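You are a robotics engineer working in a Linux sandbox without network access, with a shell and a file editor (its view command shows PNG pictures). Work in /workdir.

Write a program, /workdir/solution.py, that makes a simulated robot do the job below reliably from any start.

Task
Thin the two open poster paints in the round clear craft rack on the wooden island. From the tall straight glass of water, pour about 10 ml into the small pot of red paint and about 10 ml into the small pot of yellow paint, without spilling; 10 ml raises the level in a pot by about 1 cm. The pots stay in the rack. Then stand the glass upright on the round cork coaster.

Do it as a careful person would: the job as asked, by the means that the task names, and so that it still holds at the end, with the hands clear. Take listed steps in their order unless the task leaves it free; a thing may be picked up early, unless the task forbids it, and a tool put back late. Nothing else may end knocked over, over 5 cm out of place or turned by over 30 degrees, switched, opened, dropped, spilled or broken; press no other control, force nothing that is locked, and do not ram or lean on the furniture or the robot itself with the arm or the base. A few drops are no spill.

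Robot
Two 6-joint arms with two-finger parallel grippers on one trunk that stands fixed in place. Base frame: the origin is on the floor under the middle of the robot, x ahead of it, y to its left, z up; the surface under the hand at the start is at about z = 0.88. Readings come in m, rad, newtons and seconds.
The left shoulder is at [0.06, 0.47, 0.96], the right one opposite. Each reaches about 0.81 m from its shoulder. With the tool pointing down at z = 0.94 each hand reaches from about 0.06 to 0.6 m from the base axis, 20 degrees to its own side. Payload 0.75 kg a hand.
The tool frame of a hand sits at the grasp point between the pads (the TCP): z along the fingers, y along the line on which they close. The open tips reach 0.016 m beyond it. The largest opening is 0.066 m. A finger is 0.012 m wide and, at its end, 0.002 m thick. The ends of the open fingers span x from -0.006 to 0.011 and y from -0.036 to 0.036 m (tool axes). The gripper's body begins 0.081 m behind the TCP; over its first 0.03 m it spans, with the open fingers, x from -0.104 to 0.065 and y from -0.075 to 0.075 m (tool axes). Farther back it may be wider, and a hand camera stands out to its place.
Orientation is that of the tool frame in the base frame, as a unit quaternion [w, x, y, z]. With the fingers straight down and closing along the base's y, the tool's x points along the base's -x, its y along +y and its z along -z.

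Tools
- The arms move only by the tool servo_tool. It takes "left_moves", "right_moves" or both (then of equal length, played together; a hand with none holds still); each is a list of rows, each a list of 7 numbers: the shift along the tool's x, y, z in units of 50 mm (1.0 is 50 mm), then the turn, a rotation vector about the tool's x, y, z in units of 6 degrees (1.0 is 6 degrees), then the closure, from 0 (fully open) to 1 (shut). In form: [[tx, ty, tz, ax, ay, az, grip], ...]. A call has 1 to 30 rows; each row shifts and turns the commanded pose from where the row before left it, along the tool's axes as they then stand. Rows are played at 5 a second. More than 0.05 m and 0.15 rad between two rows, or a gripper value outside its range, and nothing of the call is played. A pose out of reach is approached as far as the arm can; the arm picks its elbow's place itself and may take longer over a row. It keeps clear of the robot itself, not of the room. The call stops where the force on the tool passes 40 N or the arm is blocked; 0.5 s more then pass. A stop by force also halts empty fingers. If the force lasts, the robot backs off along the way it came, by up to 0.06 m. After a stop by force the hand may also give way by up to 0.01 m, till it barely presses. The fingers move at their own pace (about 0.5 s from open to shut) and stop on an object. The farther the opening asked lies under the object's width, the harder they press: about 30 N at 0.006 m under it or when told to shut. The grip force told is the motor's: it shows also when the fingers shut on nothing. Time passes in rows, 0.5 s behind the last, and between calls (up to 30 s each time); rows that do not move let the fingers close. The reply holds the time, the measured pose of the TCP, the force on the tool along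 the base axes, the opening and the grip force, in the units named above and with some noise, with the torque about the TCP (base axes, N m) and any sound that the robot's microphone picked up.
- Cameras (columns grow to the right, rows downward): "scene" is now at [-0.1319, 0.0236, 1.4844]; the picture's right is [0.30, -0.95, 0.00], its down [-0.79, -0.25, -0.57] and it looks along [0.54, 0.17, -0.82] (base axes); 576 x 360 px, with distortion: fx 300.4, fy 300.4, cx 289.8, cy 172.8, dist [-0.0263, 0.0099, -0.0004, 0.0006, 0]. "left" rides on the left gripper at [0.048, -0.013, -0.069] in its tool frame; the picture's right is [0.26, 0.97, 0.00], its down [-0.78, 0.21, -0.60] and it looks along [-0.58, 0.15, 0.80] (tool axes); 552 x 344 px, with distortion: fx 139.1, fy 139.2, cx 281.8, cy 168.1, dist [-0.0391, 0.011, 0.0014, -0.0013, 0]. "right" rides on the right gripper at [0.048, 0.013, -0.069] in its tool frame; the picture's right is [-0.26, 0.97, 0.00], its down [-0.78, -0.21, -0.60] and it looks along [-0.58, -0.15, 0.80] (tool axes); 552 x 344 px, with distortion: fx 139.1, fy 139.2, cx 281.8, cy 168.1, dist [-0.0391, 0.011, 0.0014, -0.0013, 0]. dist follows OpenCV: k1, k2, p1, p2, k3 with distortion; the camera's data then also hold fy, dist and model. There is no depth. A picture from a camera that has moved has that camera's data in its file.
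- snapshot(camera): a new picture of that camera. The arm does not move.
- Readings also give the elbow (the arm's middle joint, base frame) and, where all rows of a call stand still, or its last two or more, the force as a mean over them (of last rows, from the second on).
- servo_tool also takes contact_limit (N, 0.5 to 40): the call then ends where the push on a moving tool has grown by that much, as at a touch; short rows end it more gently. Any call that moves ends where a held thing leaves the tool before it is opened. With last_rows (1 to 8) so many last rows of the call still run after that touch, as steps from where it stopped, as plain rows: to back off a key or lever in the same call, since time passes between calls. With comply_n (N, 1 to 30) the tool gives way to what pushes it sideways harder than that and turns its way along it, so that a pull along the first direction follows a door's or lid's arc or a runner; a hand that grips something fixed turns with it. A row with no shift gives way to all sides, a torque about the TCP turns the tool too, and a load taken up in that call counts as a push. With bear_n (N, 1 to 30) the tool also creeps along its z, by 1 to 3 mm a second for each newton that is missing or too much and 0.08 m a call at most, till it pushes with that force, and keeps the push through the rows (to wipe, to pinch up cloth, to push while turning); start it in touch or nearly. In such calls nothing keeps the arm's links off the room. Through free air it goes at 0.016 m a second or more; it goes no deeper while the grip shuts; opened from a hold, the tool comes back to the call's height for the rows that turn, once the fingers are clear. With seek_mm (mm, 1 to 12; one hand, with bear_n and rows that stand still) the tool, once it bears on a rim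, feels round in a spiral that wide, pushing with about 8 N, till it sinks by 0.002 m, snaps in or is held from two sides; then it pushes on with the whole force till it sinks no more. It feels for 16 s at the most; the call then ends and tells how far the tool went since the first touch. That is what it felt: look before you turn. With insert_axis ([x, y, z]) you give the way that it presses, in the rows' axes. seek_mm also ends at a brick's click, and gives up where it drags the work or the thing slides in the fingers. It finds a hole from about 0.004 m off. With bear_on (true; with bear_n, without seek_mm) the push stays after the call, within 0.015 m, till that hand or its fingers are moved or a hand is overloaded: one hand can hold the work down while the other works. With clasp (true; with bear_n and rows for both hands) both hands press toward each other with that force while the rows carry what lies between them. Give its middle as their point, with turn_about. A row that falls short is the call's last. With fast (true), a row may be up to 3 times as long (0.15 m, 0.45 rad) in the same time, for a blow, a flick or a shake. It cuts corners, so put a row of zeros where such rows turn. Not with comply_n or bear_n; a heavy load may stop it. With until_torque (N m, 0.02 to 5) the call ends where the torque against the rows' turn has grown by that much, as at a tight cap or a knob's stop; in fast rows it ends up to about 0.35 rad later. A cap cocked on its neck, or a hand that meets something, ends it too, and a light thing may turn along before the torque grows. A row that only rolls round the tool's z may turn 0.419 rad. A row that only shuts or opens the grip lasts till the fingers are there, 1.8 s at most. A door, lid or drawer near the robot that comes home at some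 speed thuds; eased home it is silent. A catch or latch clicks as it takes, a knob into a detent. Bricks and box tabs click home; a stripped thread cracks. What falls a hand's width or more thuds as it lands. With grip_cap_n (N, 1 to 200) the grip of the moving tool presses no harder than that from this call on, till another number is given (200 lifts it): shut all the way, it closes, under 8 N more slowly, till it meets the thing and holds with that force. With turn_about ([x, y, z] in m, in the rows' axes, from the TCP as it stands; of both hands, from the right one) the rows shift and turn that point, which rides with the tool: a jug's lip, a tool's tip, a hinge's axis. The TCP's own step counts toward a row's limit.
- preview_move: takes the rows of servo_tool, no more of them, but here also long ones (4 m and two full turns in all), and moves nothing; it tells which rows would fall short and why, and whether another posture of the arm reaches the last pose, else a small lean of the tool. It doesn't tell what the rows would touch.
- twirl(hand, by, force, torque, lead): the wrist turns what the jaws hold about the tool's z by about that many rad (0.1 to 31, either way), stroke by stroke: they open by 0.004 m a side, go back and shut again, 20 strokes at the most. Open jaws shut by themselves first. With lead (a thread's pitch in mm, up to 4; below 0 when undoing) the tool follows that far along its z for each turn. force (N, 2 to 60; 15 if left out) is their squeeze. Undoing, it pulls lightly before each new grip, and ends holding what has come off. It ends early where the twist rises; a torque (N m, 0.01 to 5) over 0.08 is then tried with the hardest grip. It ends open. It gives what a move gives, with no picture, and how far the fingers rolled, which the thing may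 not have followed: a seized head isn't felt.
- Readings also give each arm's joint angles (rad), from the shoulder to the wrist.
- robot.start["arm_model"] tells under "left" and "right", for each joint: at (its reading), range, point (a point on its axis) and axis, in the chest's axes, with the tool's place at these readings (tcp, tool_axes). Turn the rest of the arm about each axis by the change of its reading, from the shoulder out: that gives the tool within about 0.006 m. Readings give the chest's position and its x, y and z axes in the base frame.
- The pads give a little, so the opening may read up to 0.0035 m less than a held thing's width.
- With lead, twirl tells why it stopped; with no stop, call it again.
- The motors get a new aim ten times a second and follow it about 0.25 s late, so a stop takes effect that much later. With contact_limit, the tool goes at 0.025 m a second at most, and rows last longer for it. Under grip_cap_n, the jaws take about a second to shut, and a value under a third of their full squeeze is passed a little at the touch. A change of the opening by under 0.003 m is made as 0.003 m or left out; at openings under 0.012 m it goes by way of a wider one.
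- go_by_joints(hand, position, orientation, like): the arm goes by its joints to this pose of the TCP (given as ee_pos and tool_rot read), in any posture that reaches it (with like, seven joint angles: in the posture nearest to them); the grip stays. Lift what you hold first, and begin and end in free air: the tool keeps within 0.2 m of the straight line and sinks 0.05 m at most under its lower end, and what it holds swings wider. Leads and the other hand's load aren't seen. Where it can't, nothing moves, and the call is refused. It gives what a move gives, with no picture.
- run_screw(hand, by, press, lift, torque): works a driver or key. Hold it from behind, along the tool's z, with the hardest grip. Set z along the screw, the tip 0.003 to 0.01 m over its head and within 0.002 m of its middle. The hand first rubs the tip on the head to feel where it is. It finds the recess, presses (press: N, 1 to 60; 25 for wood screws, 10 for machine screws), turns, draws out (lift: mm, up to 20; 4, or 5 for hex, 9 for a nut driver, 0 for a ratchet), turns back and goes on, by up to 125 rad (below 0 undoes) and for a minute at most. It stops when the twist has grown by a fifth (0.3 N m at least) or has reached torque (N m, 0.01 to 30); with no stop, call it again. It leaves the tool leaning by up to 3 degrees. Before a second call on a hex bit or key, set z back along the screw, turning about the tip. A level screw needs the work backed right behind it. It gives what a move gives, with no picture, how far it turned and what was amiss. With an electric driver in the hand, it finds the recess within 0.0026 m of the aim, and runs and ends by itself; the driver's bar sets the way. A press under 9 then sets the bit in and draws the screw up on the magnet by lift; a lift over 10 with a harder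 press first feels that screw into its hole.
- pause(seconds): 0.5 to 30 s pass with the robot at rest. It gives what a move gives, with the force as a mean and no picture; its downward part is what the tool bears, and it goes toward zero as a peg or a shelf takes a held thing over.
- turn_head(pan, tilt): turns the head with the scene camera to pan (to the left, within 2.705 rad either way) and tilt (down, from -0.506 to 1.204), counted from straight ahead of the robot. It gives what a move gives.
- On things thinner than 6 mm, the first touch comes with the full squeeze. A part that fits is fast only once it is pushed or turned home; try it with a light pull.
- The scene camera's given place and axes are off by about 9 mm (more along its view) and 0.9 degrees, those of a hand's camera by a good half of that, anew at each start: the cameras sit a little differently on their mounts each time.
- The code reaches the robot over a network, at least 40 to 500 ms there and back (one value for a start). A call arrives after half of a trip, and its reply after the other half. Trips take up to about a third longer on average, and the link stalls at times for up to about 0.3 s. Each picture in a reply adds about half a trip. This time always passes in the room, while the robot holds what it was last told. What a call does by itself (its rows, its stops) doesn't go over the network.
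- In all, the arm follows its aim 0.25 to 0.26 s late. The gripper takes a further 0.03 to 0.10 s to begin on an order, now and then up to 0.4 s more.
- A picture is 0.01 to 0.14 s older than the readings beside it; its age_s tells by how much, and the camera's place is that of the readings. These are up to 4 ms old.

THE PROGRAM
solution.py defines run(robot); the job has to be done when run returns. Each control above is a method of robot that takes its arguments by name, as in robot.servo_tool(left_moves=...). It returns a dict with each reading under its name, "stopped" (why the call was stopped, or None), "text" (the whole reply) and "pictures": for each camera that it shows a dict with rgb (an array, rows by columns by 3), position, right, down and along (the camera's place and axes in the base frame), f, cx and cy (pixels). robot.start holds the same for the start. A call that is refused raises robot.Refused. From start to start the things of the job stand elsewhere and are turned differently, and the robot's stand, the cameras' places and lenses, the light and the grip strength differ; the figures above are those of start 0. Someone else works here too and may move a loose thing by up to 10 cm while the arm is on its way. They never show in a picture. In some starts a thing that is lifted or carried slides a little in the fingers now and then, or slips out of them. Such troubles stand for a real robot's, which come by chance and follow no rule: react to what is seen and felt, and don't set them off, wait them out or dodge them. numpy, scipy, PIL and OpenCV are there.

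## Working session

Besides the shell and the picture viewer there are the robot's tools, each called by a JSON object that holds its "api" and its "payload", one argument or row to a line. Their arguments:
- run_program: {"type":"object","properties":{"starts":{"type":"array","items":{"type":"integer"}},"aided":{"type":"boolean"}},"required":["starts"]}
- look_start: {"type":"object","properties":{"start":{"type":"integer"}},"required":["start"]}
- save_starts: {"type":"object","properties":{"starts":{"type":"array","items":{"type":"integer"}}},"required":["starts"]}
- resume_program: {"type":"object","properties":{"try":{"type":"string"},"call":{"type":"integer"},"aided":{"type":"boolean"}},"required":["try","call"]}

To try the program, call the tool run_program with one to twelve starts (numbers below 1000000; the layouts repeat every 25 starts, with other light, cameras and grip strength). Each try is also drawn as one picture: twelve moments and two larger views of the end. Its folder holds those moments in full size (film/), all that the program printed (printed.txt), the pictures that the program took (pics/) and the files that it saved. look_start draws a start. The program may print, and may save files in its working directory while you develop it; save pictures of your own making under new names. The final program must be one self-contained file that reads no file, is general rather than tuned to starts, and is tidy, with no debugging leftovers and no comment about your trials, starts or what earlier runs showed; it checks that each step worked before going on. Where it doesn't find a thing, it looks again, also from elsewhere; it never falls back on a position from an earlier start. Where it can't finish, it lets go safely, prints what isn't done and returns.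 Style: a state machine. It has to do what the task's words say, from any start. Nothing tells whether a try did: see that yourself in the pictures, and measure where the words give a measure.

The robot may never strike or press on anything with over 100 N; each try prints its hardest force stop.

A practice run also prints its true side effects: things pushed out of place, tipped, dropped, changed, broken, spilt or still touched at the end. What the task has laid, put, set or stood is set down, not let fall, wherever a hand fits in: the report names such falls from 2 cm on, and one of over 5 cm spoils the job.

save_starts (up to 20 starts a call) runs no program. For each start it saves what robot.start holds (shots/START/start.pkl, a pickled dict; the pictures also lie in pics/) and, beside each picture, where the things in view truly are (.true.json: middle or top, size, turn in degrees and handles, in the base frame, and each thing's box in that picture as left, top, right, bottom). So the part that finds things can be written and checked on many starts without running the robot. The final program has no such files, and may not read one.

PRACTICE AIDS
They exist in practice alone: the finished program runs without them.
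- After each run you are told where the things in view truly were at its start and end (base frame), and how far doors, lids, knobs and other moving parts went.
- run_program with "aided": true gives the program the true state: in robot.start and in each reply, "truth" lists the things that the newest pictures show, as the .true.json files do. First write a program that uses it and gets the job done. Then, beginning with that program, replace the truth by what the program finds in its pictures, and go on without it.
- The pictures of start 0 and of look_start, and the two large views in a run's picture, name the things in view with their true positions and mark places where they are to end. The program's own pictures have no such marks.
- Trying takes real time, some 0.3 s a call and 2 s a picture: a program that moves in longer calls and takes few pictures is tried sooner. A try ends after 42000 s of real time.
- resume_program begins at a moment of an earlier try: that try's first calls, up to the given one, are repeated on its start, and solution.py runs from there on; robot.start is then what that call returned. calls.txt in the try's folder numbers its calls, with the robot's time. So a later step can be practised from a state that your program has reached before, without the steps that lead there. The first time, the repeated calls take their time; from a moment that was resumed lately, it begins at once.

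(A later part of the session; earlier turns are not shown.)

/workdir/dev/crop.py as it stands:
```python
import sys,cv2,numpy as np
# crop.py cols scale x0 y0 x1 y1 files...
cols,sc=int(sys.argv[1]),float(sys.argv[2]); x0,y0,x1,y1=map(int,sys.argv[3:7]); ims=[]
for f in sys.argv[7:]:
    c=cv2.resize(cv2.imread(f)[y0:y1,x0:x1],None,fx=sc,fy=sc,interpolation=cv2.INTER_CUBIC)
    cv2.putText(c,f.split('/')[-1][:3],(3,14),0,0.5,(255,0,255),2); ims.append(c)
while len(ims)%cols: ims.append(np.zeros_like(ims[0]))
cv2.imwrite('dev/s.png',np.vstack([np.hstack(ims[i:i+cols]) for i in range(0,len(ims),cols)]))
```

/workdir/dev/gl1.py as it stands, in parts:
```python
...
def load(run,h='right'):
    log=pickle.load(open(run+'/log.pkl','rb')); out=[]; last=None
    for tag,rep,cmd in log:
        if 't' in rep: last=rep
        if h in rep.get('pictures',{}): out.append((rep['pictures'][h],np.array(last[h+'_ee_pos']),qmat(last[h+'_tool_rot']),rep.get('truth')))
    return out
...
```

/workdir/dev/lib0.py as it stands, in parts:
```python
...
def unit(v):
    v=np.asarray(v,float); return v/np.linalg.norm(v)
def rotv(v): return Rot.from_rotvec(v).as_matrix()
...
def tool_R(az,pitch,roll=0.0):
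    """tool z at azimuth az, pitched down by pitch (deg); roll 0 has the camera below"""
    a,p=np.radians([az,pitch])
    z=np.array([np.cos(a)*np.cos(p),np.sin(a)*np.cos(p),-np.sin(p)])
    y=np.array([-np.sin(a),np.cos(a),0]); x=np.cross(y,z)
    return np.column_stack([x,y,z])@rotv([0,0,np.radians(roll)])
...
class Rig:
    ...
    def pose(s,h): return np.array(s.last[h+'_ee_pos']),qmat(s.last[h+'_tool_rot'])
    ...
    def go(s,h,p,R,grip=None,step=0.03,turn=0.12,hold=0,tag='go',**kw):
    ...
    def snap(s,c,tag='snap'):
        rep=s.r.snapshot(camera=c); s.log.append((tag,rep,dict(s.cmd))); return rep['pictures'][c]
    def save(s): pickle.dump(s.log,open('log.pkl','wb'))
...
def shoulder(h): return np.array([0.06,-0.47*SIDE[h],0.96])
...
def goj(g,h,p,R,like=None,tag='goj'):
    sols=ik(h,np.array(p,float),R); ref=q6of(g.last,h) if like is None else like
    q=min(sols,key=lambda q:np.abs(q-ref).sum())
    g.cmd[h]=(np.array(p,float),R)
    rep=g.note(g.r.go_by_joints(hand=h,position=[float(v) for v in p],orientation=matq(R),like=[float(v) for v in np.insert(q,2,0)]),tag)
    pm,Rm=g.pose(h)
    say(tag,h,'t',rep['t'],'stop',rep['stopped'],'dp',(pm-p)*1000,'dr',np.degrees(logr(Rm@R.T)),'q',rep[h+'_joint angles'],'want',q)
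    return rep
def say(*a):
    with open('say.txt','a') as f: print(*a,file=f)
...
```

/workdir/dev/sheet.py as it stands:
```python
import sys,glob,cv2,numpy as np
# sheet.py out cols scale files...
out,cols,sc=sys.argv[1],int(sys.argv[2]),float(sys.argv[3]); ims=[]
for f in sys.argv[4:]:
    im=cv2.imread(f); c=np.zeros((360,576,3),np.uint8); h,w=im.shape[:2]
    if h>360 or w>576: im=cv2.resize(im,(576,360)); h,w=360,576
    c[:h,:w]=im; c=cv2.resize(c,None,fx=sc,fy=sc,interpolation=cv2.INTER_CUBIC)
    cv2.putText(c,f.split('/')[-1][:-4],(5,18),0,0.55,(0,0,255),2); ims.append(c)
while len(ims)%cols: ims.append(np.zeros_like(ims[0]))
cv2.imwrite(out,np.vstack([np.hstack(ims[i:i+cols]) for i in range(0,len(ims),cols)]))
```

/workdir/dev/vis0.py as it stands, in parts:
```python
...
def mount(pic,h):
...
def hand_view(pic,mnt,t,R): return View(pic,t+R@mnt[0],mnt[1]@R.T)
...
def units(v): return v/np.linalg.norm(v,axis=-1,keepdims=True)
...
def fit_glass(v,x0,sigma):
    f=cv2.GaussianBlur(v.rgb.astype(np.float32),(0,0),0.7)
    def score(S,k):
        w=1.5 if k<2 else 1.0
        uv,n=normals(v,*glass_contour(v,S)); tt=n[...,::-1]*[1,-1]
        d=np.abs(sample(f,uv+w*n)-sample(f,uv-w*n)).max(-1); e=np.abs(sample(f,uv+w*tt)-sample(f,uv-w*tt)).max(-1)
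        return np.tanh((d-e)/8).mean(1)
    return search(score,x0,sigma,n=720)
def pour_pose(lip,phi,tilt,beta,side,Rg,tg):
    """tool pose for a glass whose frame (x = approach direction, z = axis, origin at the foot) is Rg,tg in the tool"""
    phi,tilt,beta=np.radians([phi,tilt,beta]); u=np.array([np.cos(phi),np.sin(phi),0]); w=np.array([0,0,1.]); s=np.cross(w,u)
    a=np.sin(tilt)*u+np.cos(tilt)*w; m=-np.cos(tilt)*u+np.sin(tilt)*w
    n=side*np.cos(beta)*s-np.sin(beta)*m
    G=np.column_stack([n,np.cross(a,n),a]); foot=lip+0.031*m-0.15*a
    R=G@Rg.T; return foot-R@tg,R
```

View /workdir/dev/s.png

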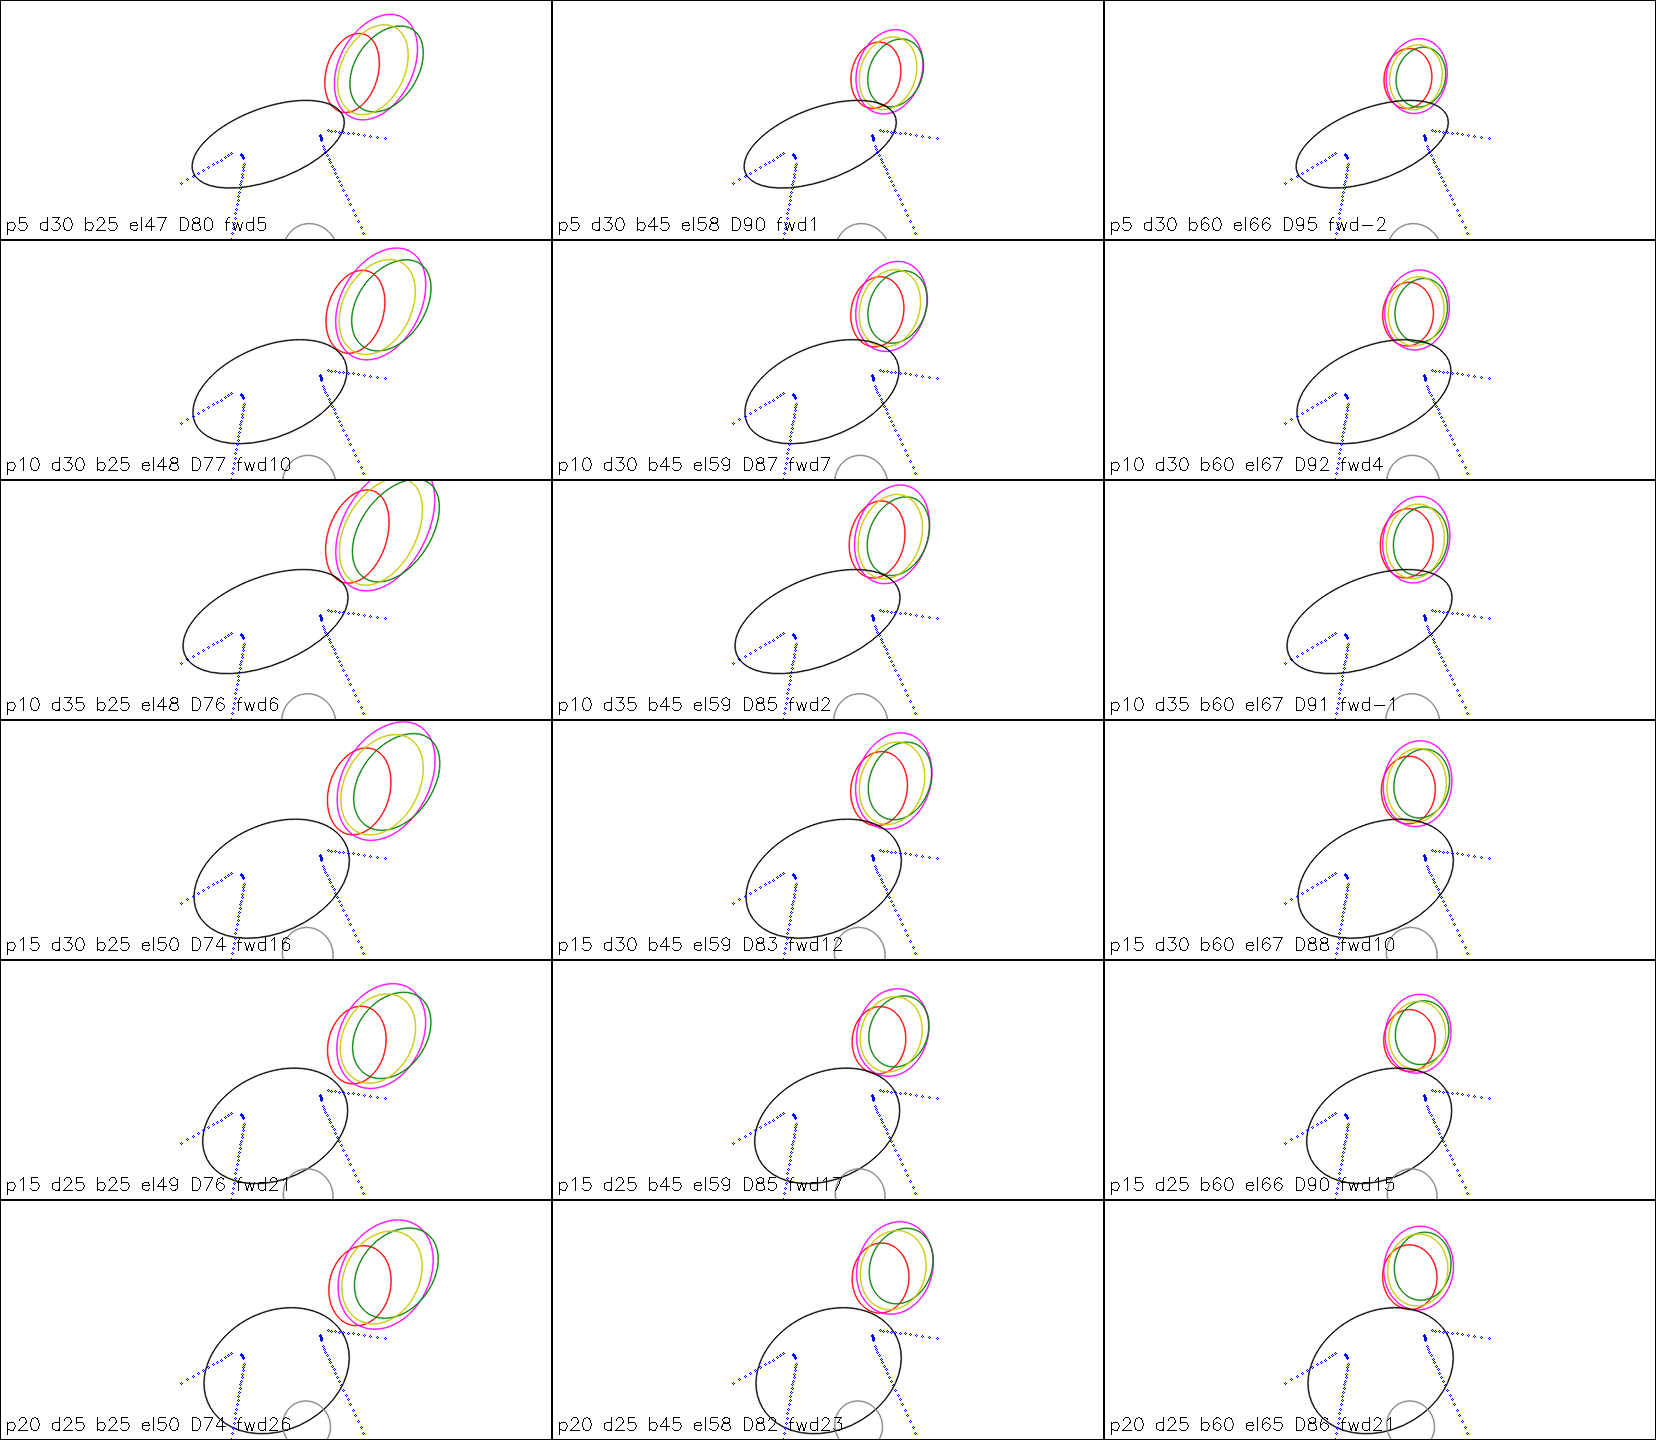

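```bash
cd /workdir && cat > dev/e10.py <<'EOF'
def truth(rep,name): 
    return [t for t in rep['truth'] if t['name']==name]
def glass_contour(v,S,r=0.031):
    B=S[:,None,:3]; a=units(np.c_[S[:,3:5],np.ones(len(S))])[:,None]
    d=B-v.p; d=d-(d*a).sum(-1,keepdims=True)*a; D=np.linalg.norm(d,axis=-1,keepdims=True); n=d/D; l=np.cross(a,n); s=np.minimum(r/D,0.99)
    X=[];T=[]; hs=np.linspace(0.012,0.14,14)[None,:,None]
    for sg in(1,-1):
        X.append(B+hs*a+r*(-s*n+sg*np.sqrt(1-s*s)*l)); T.append(a+0*hs)
    for h,rr,ang in((0.15,r-0.0005,np.linspace(-3.1,3.1,32)),(0.008,r-0.002,np.linspace(-1.3,1.3,8))):
        ang=ang[None,:,None]
        X.append(B+h*a+rr*(-np.cos(ang)*n+np.sin(ang)*l)); T.append(np.sin(ang)*n+np.cos(ang)*l)
    return np.concatenate(X,1),np.concatenate(T,1)
def run(robot):
    g=Rig(robot); h='right'
    G=np.array(truth(robot.start,'tall glass')[0]['centre']); G[2]=0.88
    pots=np.array([t['centre'] for t in truth(robot.start,'poster paint pot')]); Y=pots[pots[:,1].argmin()]+[0,0,0.024]; Rd=pots[pots[:,1].argmax()]+[0,0,0.024]
    goj(g,'left',[0.3,0.47,1.2],tool_R(0,90))
    v=G-shoulder('right'); az=np.degrees(np.arctan2(v[1],v[0]))+25
    n=np.array([np.cos(np.radians(az)),np.sin(np.radians(az)),0]); R=tool_R(az,13,180)
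    like=np.array([0.5,0,1.8,-1.6,-0.6,-2.0])
    goj(g,h,G-0.1*n+[0,0,0.24],tool_R(az,25,180),like); g.snap(h)
    goj(g,h,G-0.08*n+[0,0,0.15],R); pic=g.snap(h); mnt=mount(pic,h); say('mnt',repr(mnt))
    x=np.r_[G,0,0]; sig=[0.008,0.008,0.006,0.05,0.05]
    for back in(0.05,0.035,0.035,0.03,-0.010):
        t,Rm=g.pose(h); x,sc=fit_glass(hand_view(pic,mnt,t,Rm),x,sig); sig=[0.003,0.003,0.003,0.015,0.015]
        a=unit([x[3],x[4],1]); P=x[:3]+0.12*a; nn=unit(Rm[:,2]-(Rm[:,2]@a)*a)
        say('fit',x,sc,Rm.T@(P-t)*1e3)
        Rc=g.cmd[h][1]; roll=np.arcsin(a@Rm[:,1])
        g.go(h,g.cmd[h][0]+(P-back*nn-t),Rc@rotv([0,0,roll]),step=0.008); pic=g.snap(h)
    t,Rm=g.pose(h); x,sc=fit_glass(hand_view(pic,mnt,t,Rm),x,sig); say('fit',x,sc)
    g.go(h,*g.cmd[h],grip=1.0,hold=3); g.snap(h)
    t,Rm=g.pose(h); a=unit([x[3],x[4],1]); nn=unit(Rm[:,2]-(Rm[:,2]@a)*a)
    Rg=Rm.T@np.column_stack([nn,np.cross(a,nn),a]); tg=Rm.T@(x[:3]-t); say('Rg',repr(Rg),repr(tg))
    g.go(h,g.cmd[h][0]+[0,0,0.1],g.cmd[h][1],step=0.02); g.snap(h)
    goj(g,h,*pour_pose(Y+[-0.11,-0.12,0.2],0,10,40,1,Rg,tg))
    for P,phi,tilt,dz,back in((Y,0,30,0.17,0.08),(Y,0,55,0.08,0.02),(Y,0,64,0.06,0.01),(Rd,-30,55,0.10,0.03),(Rd,-30,64,0.06,0.01)):
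        u=np.array([np.cos(np.radians(phi)),np.sin(np.radians(phi)),0])
        goj(g,h,*pour_pose(P-back*u+[0,0,dz],phi,tilt,40,1,Rg,tg))
        for c in(h,'scene'): g.snap(c)
        say(truth(g.log[-1][1],'tall glass'))
    robot.pause(seconds=10); g.snap(h)
    g.save()
EOF
cat dev/lib0.py dev/vis0.py dev/e10.py > solution.py
```

```text
(no output)
```

{"api": "run_program", "payload": {
  "starts": [9],
  "aided": true
}}

```text
start 9: the program crashed; ended at 18 s after 20 calls; force stops 0; side effects: highball is still touched; picture: runs/012_start9/film.png
truly, at the start (base frame, m): tall glass middle [0.483, -0.159, 0.955], turned -110.0 degrees; poster paint pot middle [0.335, 0.108, 0.92], turned -90.0 degrees; poster paint pot middle [0.35, -0.03, 0.92], turned -90.0 degrees; coaster middle [0.599, -0.369, 0.883], turned 61.0 degrees; art brush middle [0.422, -0.067, 0.967], turned -90.0 degrees; wooden craft stick middle [0.4, -0.023, 0.983], turned -90.0 degrees; wooden craft stick middle [0.411, -0.024, 0.983], turned -90.0 degrees; wooden craft stick middle [0.422, -0.025, 0.984], turned -90.0 degrees; wooden craft stick middle [0.433, -0.025, 0.984], turned -90.0 degrees; paint pot lid middle [0.35, 0.31, 0.886], turned -90.0 degrees; paint pot lid middle [0.326, 0.013, 0.951], turned -90.0 degrees; paint pot lid middle [0.367, 0.03, 0.951], turned -90.0 degrees; poster paint pot middle [0.326, 0.013, 0.92], turned -90.0 degrees; glue cap middle [0.457, 0.031, 1.023], turned -90.0 degrees; green pencil middle [0.467, -0.007, 0.971], turned -90.0 degrees; paint pot lid middle [0.35, 0.25, 0.886], turned -90.0 degrees
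truly, at the end (base frame, m): tall glass middle [0.488, -0.156, 1.028], turned -110.0 degrees; poster paint pot middle [0.335, 0.108, 0.92], turned -90.0 degrees; poster paint pot middle [0.35, -0.03, 0.92], turned -90.0 degrees; coaster middle [0.599, -0.369, 0.883], turned 61.0 degrees; art brush middle [0.422, -0.067, 0.967], turned -90.0 degrees; wooden craft stick middle [0.433, -0.025, 0.984], turned -90.0 degrees; wooden craft stick middle [0.422, -0.025, 0.984], turned -90.0 degrees; green pencil middle [0.481, -0.012, 0.968], turned -90.0 degrees; wooden craft stick middle [0.411, -0.024, 0.983], turned -90.0 degrees; green pencil middle [0.467, -0.007, 0.971], turned -90.0 degrees; wooden craft stick middle [0.4, -0.023, 0.983], turned -90.0 degrees; glue cap middle [0.457, 0.031, 1.023], turned -90.0 degrees; paper glue bottle middle [0.457, 0.031, 0.953], turned -90.0 degrees; glue cap middle [0.427, 0.07, 1.029], turned -90.0 degrees; craft turntable middle [0.441, 0.044, 0.928], turned to -0.0 degrees (shut 0.0, open 360.0); paint pot lid middle [0.367, 0.03, 0.951], turned -90.0 degrees
truly, parts that move: craft turntable turns from 0 (shut) to 360 (open) degrees: -0 at the start, -0 to -0 on the way, -0 at the end
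Traceback (most recent call last):
  File "solution.py", line 219, in run
    goj(g,h,*pour_pose(Y+[-0.11,-0.12,0.2],0,10,40,1,Rg,tg))
    ~~~^^^^^^^^^^^^^^^^^^^^^^^^^^^^^^^^^^^^^^^^^^^^^^^^^^^^^
  File "solution.py", line 74, in goj
    rep=g.note(g.r.go_by_joints(hand=h,position=[float(v) for v in p],orientation=matq(R),like=[float(v) for v in np.insert(q,2,0)]),tag)
               ~~~~~~~~~~~~~~~~^^^^^^^^^^^^^^^^^^^^^^^^^^^^^^^^^^^^^^^^^^^^^^^^^^^^^^^^^^^^^^^^^^^^^^^^^^^^^^^^^^^^^^^^^^^^^^^^^^^^^
Refused: it found no way there; nothing moved
```

```bash
cd /workdir && cat runs/012_start9/say.txt | cut -c1-260; cat runs/012_start9/calls.txt | tail -4; ls runs/012_start9/pics/*right.png; python3 dev/sheet.py dev/s.png 3 1 $(ls runs/012_start9/pics/*right.png | tail -n +2)
```

```text
goj left t 1.0 stop None dp [-0.4  0.  -3.9] dr [-0.      0.4584  0.1146] q [0.0, -0.288, 0.0, 1.407, 0.0, 2.033, 0.0] want [-0.     -0.2869  1.3903 -0.      2.0382 -0.    ]
goj right t 5.2 stop None dp [  4.9852   1.9349 -13.1   ] dr [-0.4018  1.7409 -0.2208] q [0.223, -0.159, 0.0, 1.969, -1.974, -0.827, -1.45] want [ 0.2201 -0.1904  1.9673 -1.975  -0.8341 -1.4524]
goj right t 6.9 stop None dp [ 0.3882 -1.2121 -1.6   ] dr [-0.5168 -0.0021 -0.0958] q [0.236, 0.01, 0.0, 2.222, -1.274, -0.852, -2.26] want [ 0.2362  0.0113  2.2212 -1.2689 -0.857  -2.2579]
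mnt (array([ 0.0487,  0.0155, -0.0692]), array([[-0.2549,  0.967 , -0.0034],
       [-0.7829, -0.2084, -0.5862],
       [-0.5676, -0.1467,  0.8101]]))
fit [ 0.4737 -0.1585  0.8786  0.0213  0.0062] 0.8077378 [-10.6613  -7.73    83.4909]
go right t 9.2 stop None dp [-2.1779 -1.2594 -4.9598] dr [-0.5604  0.538  -0.0377] q [0.319, 0.122, 0.0, 2.211, -1.124, -0.829, -2.384] F [-10.6, -5.9, 2.3] gap 0.0661 0.1 pics []
fit [ 0.4749 -0.1574  0.8801  0.012   0.015 ] 0.82644594 [16.6072  1.2502 50.7603]
go right t 10.6 stop None dp [-1.9518 -0.8978 -5.2556] dr [-0.4905  0.776   0.1201] q [0.354, 0.15, 0.0, 2.15, -1.119, -0.791, -2.372] F [-10.4, -4.5, 2.8] gap 0.0661 0.0 pics []
fit [ 0.4771 -0.1566  0.8801 -0.0047  0.0042] 0.8292858 [ 7.8373  0.4682 33.327 ]
go right t 11.7 stop None dp [-0.1014  0.555  -3.8644] dr [-0.3632  0.2792 -0.1147] q [0.356, 0.152, 0.0, 2.147, -1.108, -0.787, -2.398] F [-0.9, -0.6, 4.3] gap 0.0661 0.1 pics []
fit [ 0.4769 -0.1565  0.8798  0.0024  0.013 ] 0.84450084 [ 6.2647 -1.082  33.6162]
go right t 12.7 stop None dp [-2.3061  0.4718 -5.9999] dr [-0.5518  0.4589 -0.0678] q [0.367, 0.162, 0.0, 2.143, -1.098, -0.785, -2.4] F [-10.4, -5.9, 2.8] gap 0.0661 0.2 pics []
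fit [ 0.4759 -0.1566  0.88    0.0059 -0.0085] 0.8262876 [ 8.6513  2.734  27.1515]
go right t 14.5 stop None dp [-2.2607 -1.5227 -5.927 ] dr [-0.8273  0.2774  0.3455] q [0.424, 0.237, 0.0, 2.018, -1.094, -0.724, -2.349] F [-10.4, -7.5, 1.8] gap 0.0661 0.0 pics []
fit [ 0.4747 -0.1494  0.8782  0.021  -0.0311] 0.8325327
go right t 16.3 stop None dp [-1.7607 -0.8227 -5.727 ] dr [-0.7664  0.3141  0.2683] q [0.426, 0.239, 0.0, 2.014, -1.091, -0.723, -2.351] F [-11.8, -4.9, 1.6] gap 0.0589 30.0 pics []
Rg array([[ 0.2555,  0.0292,  0.9664],
       [ 0.0075, -0.9996,  0.0283],
       [ 0.9668,  0.    , -0.2556]]) array([-0.1192, -0.0062,  0.0265])
go right t 18.1 stop None dp [  4.7393   2.6773 -34.927 ] dr [-1.7575  3.43    0.2971] q [0.426, 0.131, 0.0, 1.861, -1.475, -0.632, -1.857] F [2.6, -0.2, -12.1] gap 0.0589 29.7 pics []
16 16.3 s servo_tool
17 16.4 s snapshot
18 18.1 s servo_tool
19 18.2 s snapshot
runs/012_start9/pics/000_right.png
runs/012_start9/pics/004_right.png
runs/012_start9/pics/006_right.png
runs/012_start9/pics/008_right.png
runs/012_start9/pics/011_right.png
runs/012_start9/pics/013_right.png
runs/012_start9/pics/015_right.png
runs/012_start9/pics/017_right.png
runs/012_start9/pics/020_right.png
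runs/012_start9/pics/022_right.png
```

View /workdir/dev/s.png

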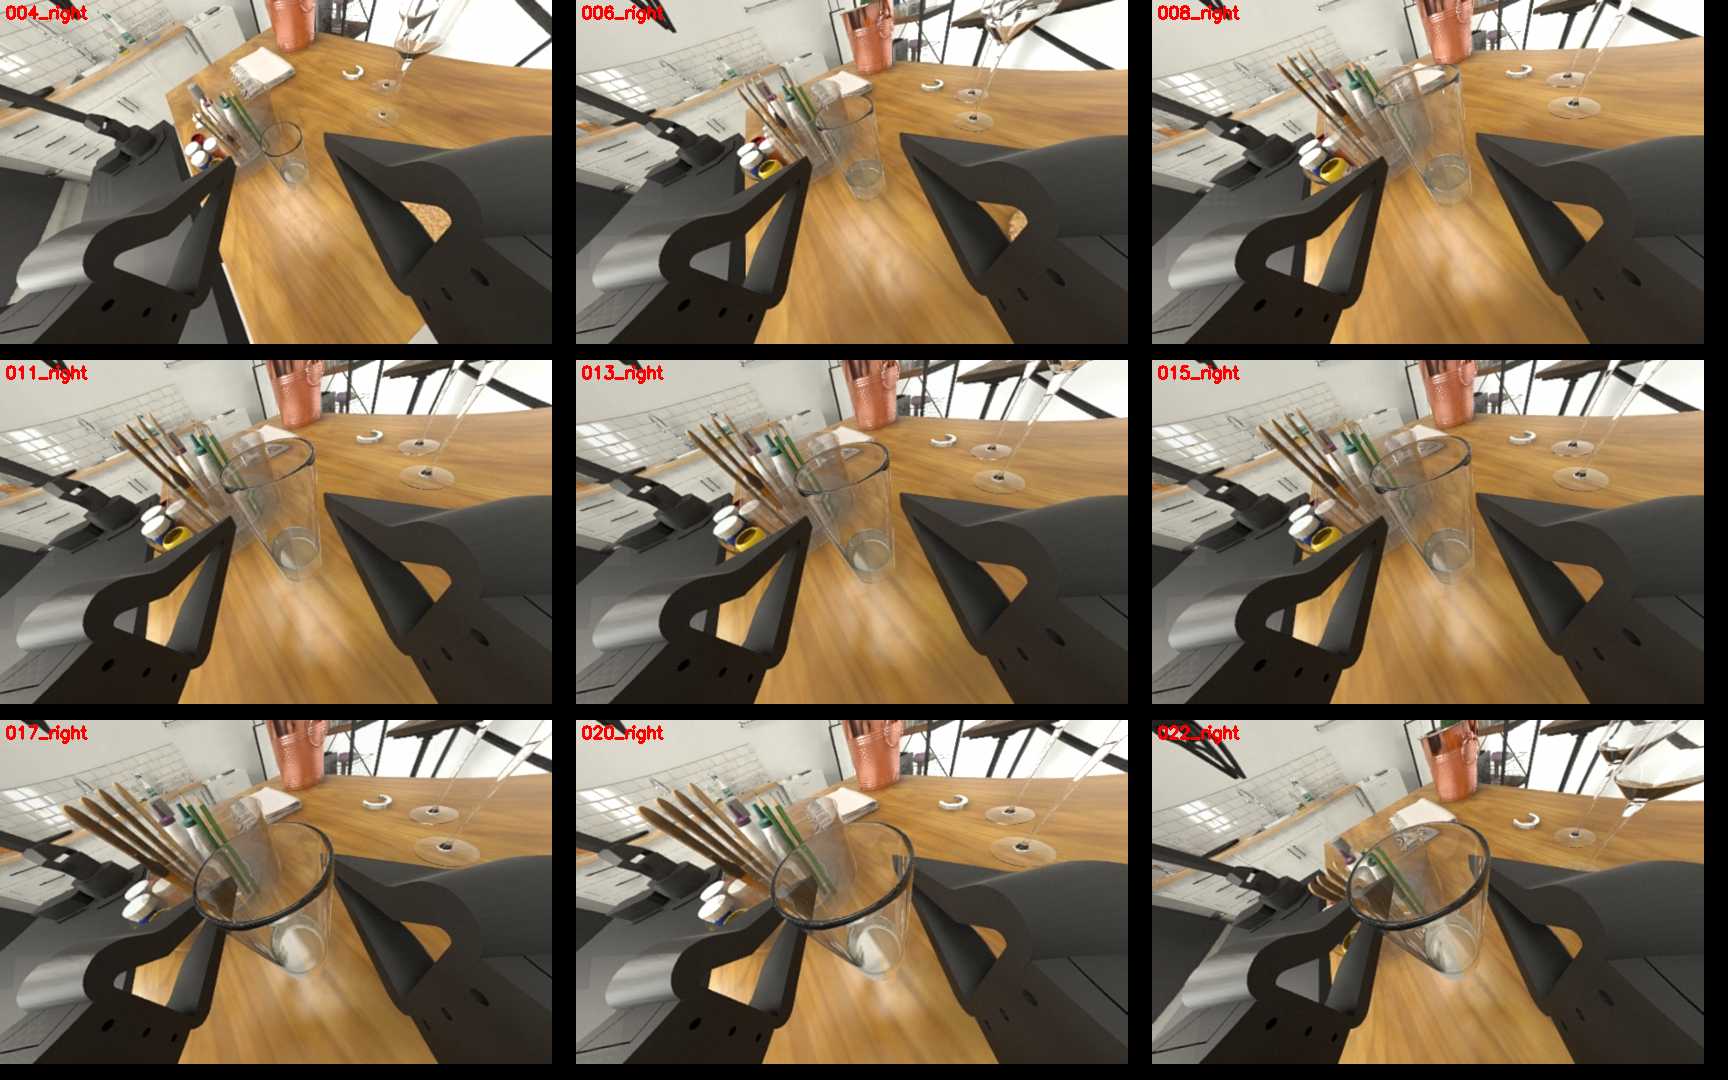

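```bash
cd /workdir && python3 - <<'EOF'
import pickle,glob,numpy as np,json
seen={}
for f in glob.glob('runs/*start9/log.pkl'):
    if '009' in f or '008' in f: continue
    for tag,rep,cmd in pickle.load(open(f,'rb')):
        for t in rep.get('truth',[]):
            if t['name']=='tall glass': continue
            seen.setdefault((t['name'],round(t['centre'][0],2),round(t['centre'][1],2)),t)
for k in sorted(seen):
    t=seen[k]; print(t['name'],np.round(np.array(t['centre'])-[0.427,0.05,0],3),{a:b for a,b in t.items() if a not in('name','centre')})
EOF
python3 dev/crop.py 2 3 90 30 370 210 runs/012_start9/pics/004_right.png runs/012_start9/pics/011_right.png runs/010_start9/pics/007_left.png runs/010_start9/pics/016_left.png
```

```text
art brush [-0.114  0.014  0.962] {'size': [0.01, 0.01, 0.146], 'yaw': -158.0, 'tilt': 29, 'foot_top_z': [0.895, 1.03]}
art brush [-0.108 -0.016  0.962] {'size': [0.01, 0.01, 0.146], 'yaw': -142.0, 'tilt': 29, 'foot_top_z': [0.895, 1.03]}
art brush [-0.11  -0.01   0.962] {'size': [0.01, 0.01, 0.146], 'yaw': -145.0, 'tilt': 29, 'foot_top_z': [0.895, 1.03]}
art brush [-0.108  0.058  0.962] {'size': [0.01, 0.01, 0.146], 'yaw': 180.0, 'tilt': 29, 'foot_top_z': [0.895, 1.03]}
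art brush [-0.102  0.059  0.962] {'size': [0.01, 0.01, 0.146], 'yaw': -179.0, 'tilt': 29, 'foot_top_z': [0.895, 1.03]}
art brush [-0.005 -0.117  0.967] {'size': [0.01, 0.01, 0.146], 'yaw': -90.0, 'tilt': 18, 'foot_top_z': [0.896, 1.038]}
champagne flute [ 0.328 -0.227  1.023] {'size': [0.074, 0.074, 0.286], 'yaw': -90.0, 'tilt': 0, 'foot_top_z': [0.88, 1.166]}
coaster [ 0.172 -0.419  0.883] {'size': [0.1, 0.1, 0.006], 'yaw': 61.0, 'tilt': 0, 'foot_top_z': [0.88, 0.886]}
craft glue bottle [-0.006  0.088  0.954] {'size': [0.068, 0.041, 0.115], 'yaw': -90.0, 'tilt': 0, 'foot_top_z': [0.897, 1.012]}
craft turntable [-0.005  0.007  0.928] {'handles': [[0.403, 0.207, 0.93]], 'moves': 'turns', 'axis': [0.0, 0.0, 1.0], 'pivot': [0.426, 0.072, 0.892], 'now': -84.5, 'shut_open': [0.0, 360.0]}
craft turntable [ 0.014 -0.006  0.928] {'handles': [[0.29, 0.05, 0.93]], 'moves': 'turns', 'axis': [0.0, 0.0, 1.0], 'pivot': [0.427, 0.05, 0.892], 'now': -0.0, 'shut_open': [0.0, 360.0]}
glue cap [-0.028 -0.004  1.023] {'size': [0.022, 0.022, 0.028], 'yaw': 169.0, 'tilt': 0, 'foot_top_z': [1.009, 1.037]}
glue cap [-0.016 -0.012  1.023] {'size': [0.022, 0.022, 0.028], 'yaw': -169.0, 'tilt': 0, 'foot_top_z': [1.009, 1.037]}
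glue cap [-2.000e-02 -1.000e-03  1.023e+00] {'size': [0.022, 0.022, 0.028], 'yaw': 170.0, 'tilt': 0, 'foot_top_z': [1.009, 1.037]}
glue cap [-0.006 -0.015  1.023] {'size': [0.022, 0.022, 0.028], 'yaw': -153.0, 'tilt': 0, 'foot_top_z': [1.009, 1.037]}
glue cap [-0.006  0.088  1.029] {'size': [0.029, 0.029, 0.033], 'yaw': -90.0, 'tilt': 0, 'foot_top_z': [1.012, 1.045]}
glue cap [0.    0.02  1.029] {'size': [0.022, 0.022, 0.028], 'yaw': -90.0, 'tilt': 0, 'foot_top_z': [1.015, 1.043]}
glue cap [0.015 0.018 1.029] {'size': [0.022, 0.022, 0.028], 'yaw': 170.0, 'tilt': 0, 'foot_top_z': [1.015, 1.043]}
glue cap [0.022 0.022 1.029] {'size': [0.022, 0.022, 0.028], 'yaw': 171.0, 'tilt': 0, 'foot_top_z': [1.015, 1.043]}
glue cap [ 0.03  -0.019  1.023] {'size': [0.022, 0.022, 0.028], 'yaw': -90.0, 'tilt': 0, 'foot_top_z': [1.009, 1.037]}
green pencil [-0.079 -0.02   0.966] {'size': [0.007, 0.008, 0.156], 'yaw': 167.0, 'tilt': 31, 'foot_top_z': [0.897, 1.034]}
green pencil [-0.071 -0.018  0.966] {'size': [0.007, 0.008, 0.156], 'yaw': 168.0, 'tilt': 31, 'foot_top_z': [0.897, 1.034]}
green pencil [-0.069 -0.01   0.97 ] {'size': [0.007, 0.008, 0.156], 'yaw': 167.0, 'tilt': 23, 'foot_top_z': [0.897, 1.043]}
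green pencil [-0.058 -0.046  0.966] {'size': [0.007, 0.008, 0.156], 'yaw': -170.0, 'tilt': 31, 'foot_top_z': [0.897, 1.034]}
green pencil [-0.061 -0.008  0.97 ] {'size': [0.007, 0.008, 0.156], 'yaw': 169.0, 'tilt': 24, 'foot_top_z': [0.897, 1.043]}
green pencil [-0.052 -0.033  0.97 ] {'size': [0.007, 0.008, 0.156], 'yaw': -170.0, 'tilt': 23, 'foot_top_z': [0.897, 1.043]}
green pencil [-0.037 -0.059  0.966] {'size': [0.007, 0.008, 0.156], 'yaw': -155.0, 'tilt': 31, 'foot_top_z': [0.897, 1.034]}
green pencil [-0.035 -0.045  0.97 ] {'size': [0.007, 0.008, 0.156], 'yaw': -155.0, 'tilt': 23, 'foot_top_z': [0.897, 1.043]}
green pencil [ 0.04  -0.057  0.971] {'size': [0.007, 0.008, 0.156], 'yaw': -90.0, 'tilt': 21, 'foot_top_z': [0.897, 1.045]}
green pencil [ 0.054 -0.062  0.968] {'size': [0.007, 0.008, 0.156], 'yaw': -90.0, 'tilt': 26, 'foot_top_z': [0.897, 1.04]}
paint pot lid [-0.108  0.01   0.951] {'size': [0.039, 0.039, 0.013], 'yaw': -90.0, 'tilt': 0, 'foot_top_z': [0.944, 0.957]}
paint pot lid [-0.101 -0.037  0.951] {'size': [0.039, 0.039, 0.013], 'yaw': -90.0, 'tilt': 0, 'foot_top_z': [0.944, 0.957]}
paint pot lid [-0.09   0.086  0.951] {'size': [0.039, 0.039, 0.013], 'yaw': -150.0, 'tilt': 0, 'foot_top_z': [0.944, 0.957]}
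paint pot lid [-0.077  0.2    0.886] {'size': [0.039, 0.039, 0.013], 'yaw': -90.0, 'tilt': 0, 'foot_top_z': [0.88, 0.893]}
paint pot lid [-0.077  0.26   0.886] {'size': [0.039, 0.039, 0.013], 'yaw': -90.0, 'tilt': 0, 'foot_top_z': [0.88, 0.893]}
paint pot lid [-0.069  0.108  0.951] {'size': [0.039, 0.039, 0.013], 'yaw': -165.0, 'tilt': 0, 'foot_top_z': [0.944, 0.957]}
paint pot lid [-0.06  -0.02   0.951] {'size': [0.039, 0.039, 0.013], 'yaw': -90.0, 'tilt': 0, 'foot_top_z': [0.944, 0.957]}
paint pot lid [-0.051  0.061  0.951] {'size': [0.039, 0.039, 0.013], 'yaw': -152.0, 'tilt': 0, 'foot_top_z': [0.944, 0.957]}
paint pot lid [-0.038  0.073  0.951] {'size': [0.039, 0.039, 0.013], 'yaw': -167.0, 'tilt': 0, 'foot_top_z': [0.944, 0.957]}
paint pot lid [-0.01   0.087  0.951] {'size': [0.039, 0.039, 0.013], 'yaw': 171.0, 'tilt': 0, 'foot_top_z': [0.944, 0.957]}
paper glue bottle [-0.028 -0.004  0.953] {'size': [0.034, 0.034, 0.112], 'yaw': 169.0, 'tilt': 0, 'foot_top_z': [0.897, 1.009]}
paper glue bottle [-0.016 -0.012  0.953] {'size': [0.034, 0.034, 0.112], 'yaw': -169.0, 'tilt': 0, 'foot_top_z': [0.897, 1.009]}
paper glue bottle [-0.02  -0.001  0.953] {'size': [0.034, 0.034, 0.112], 'yaw': 170.0, 'tilt': 0, 'foot_top_z': [0.897, 1.009]}
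paper glue bottle [-0.006 -0.015  0.953] {'size': [0.034, 0.034, 0.112], 'yaw': -153.0, 'tilt': 0, 'foot_top_z': [0.897, 1.009]}
paper glue bottle [ 0.03  -0.019  0.953] {'size': [0.034, 0.034, 0.112], 'yaw': -90.0, 'tilt': 0, 'foot_top_z': [0.897, 1.009]}
poster paint pot [-0.108  0.01   0.92 ] {'size': [0.041, 0.041, 0.047], 'yaw': -90.0, 'tilt': 0, 'foot_top_z': [0.897, 0.944]}
poster paint pot [-0.112  0.047  0.92 ] {'size': [0.041, 0.041, 0.047], 'yaw': -153.0, 'tilt': 0, 'foot_top_z': [0.897, 0.944]}
poster paint pot [-0.101 -0.037  0.92 ] {'size': [0.041, 0.041, 0.047], 'yaw': -90.0, 'tilt': 0, 'foot_top_z': [0.897, 0.944]}
poster paint pot [-0.101  0.076  0.92 ] {'size': [0.041, 0.041, 0.047], 'yaw': -169.0, 'tilt': 0, 'foot_top_z': [0.897, 0.944]}
poster paint pot [-0.092  0.058  0.92 ] {'size': [0.041, 0.041, 0.047], 'yaw': -90.0, 'tilt': 0, 'foot_top_z': [0.897, 0.944]}
poster paint pot [-0.09   0.086  0.92 ] {'size': [0.041, 0.041, 0.047], 'yaw': -150.0, 'tilt': 0, 'foot_top_z': [0.897, 0.944]}
poster paint pot [-0.077 -0.08   0.92 ] {'size': [0.041, 0.041, 0.047], 'yaw': -90.0, 'tilt': 0, 'foot_top_z': [0.897, 0.944]}
poster paint pot [-0.072  0.11   0.92 ] {'size': [0.041, 0.041, 0.047], 'yaw': 169.0, 'tilt': 0, 'foot_top_z': [0.897, 0.944]}
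poster paint pot [-0.067  0.111  0.92 ] {'size': [0.041, 0.041, 0.047], 'yaw': 170.0, 'tilt': 0, 'foot_top_z': [0.897, 0.944]}
poster paint pot [-0.06 -0.02  0.92] {'size': [0.041, 0.041, 0.047], 'yaw': -90.0, 'tilt': 0, 'foot_top_z': [0.897, 0.944]}
poster paint pot [0.001 0.127 0.92 ] {'size': [0.041, 0.041, 0.047], 'yaw': -151.0, 'tilt': 0, 'foot_top_z': [0.897, 0.944]}
poster paint pot [0.03  0.123 0.92 ] {'size': [0.041, 0.041, 0.047], 'yaw': -167.0, 'tilt': 0, 'foot_top_z': [0.897, 0.944]}
poster paint pot [0.066 0.103 0.92 ] {'size': [0.041, 0.041, 0.047], 'yaw': 171.0, 'tilt': 0, 'foot_top_z': [0.897, 0.944]}
poster paint pot [0.071 0.108 0.92 ] {'size': [0.041, 0.041, 0.047], 'yaw': 172.0, 'tilt': 0, 'foot_top_z': [0.897, 0.944]}
tacky glue bottle [0.    0.02  0.956] {'size': [0.038, 0.038, 0.118], 'yaw': -90.0, 'tilt': 0, 'foot_top_z': [0.897, 1.015]}
tacky glue bottle [0.015 0.018 0.956] {'size': [0.038, 0.038, 0.118], 'yaw': 170.0, 'tilt': 0, 'foot_top_z': [0.897, 1.015]}
tacky glue bottle [0.022 0.022 0.956] {'size': [0.038, 0.038, 0.118], 'yaw': 171.0, 'tilt': 0, 'foot_top_z': [0.897, 1.015]}
wooden craft stick [-0.074  0.027  0.976] {'size': [0.018, 0.002, 0.175], 'yaw': 163.0, 'tilt': 27, 'foot_top_z': [0.896, 1.056]}
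wooden craft stick [-0.062 -0.019  0.976] {'size': [0.018, 0.002, 0.175], 'yaw': -159.0, 'tilt': 27, 'foot_top_z': [0.896, 1.056]}
wooden craft stick [-0.063 -0.012  0.975] {'size': [0.018, 0.002, 0.175], 'yaw': -160.0, 'tilt': 28, 'foot_top_z': [0.896, 1.055]}
wooden craft stick [-0.071 -0.001  0.976] {'size': [0.018, 0.002, 0.175], 'yaw': -174.0, 'tilt': 27, 'foot_top_z': [0.896, 1.056]}
wooden craft stick [-0.07   0.006  0.975] {'size': [0.018, 0.002, 0.175], 'yaw': -176.0, 'tilt': 28, 'foot_top_z': [0.896, 1.055]}
wooden craft stick [-0.071  0.032  0.975] {'size': [0.018, 0.002, 0.175], 'yaw': 162.0, 'tilt': 28, 'foot_top_z': [0.896, 1.055]}
wooden craft stick [-0.064  0.035  0.975] {'size': [0.018, 0.002, 0.175], 'yaw': 163.0, 'tilt': 28, 'foot_top_z': [0.896, 1.055]}
wooden craft stick [-0.027 -0.073  0.983] {'size': [0.018, 0.002, 0.175], 'yaw': -90.0, 'tilt': 14, 'foot_top_z': [0.895, 1.07]}
wooden craft stick [-0.016 -0.074  0.983] {'size': [0.018, 0.002, 0.175], 'yaw': -90.0, 'tilt': 11, 'foot_top_z': [0.896, 1.071]}
wooden craft stick [-0.005 -0.075  0.984] {'size': [0.018, 0.002, 0.175], 'yaw': -90.0, 'tilt': 9, 'foot_top_z': [0.896, 1.071]}
wooden craft stick [ 0.006 -0.075  0.984] {'size': [0.018, 0.002, 0.175], 'yaw': -90.0, 'tilt': 7, 'foot_top_z': [0.896, 1.072]}
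```

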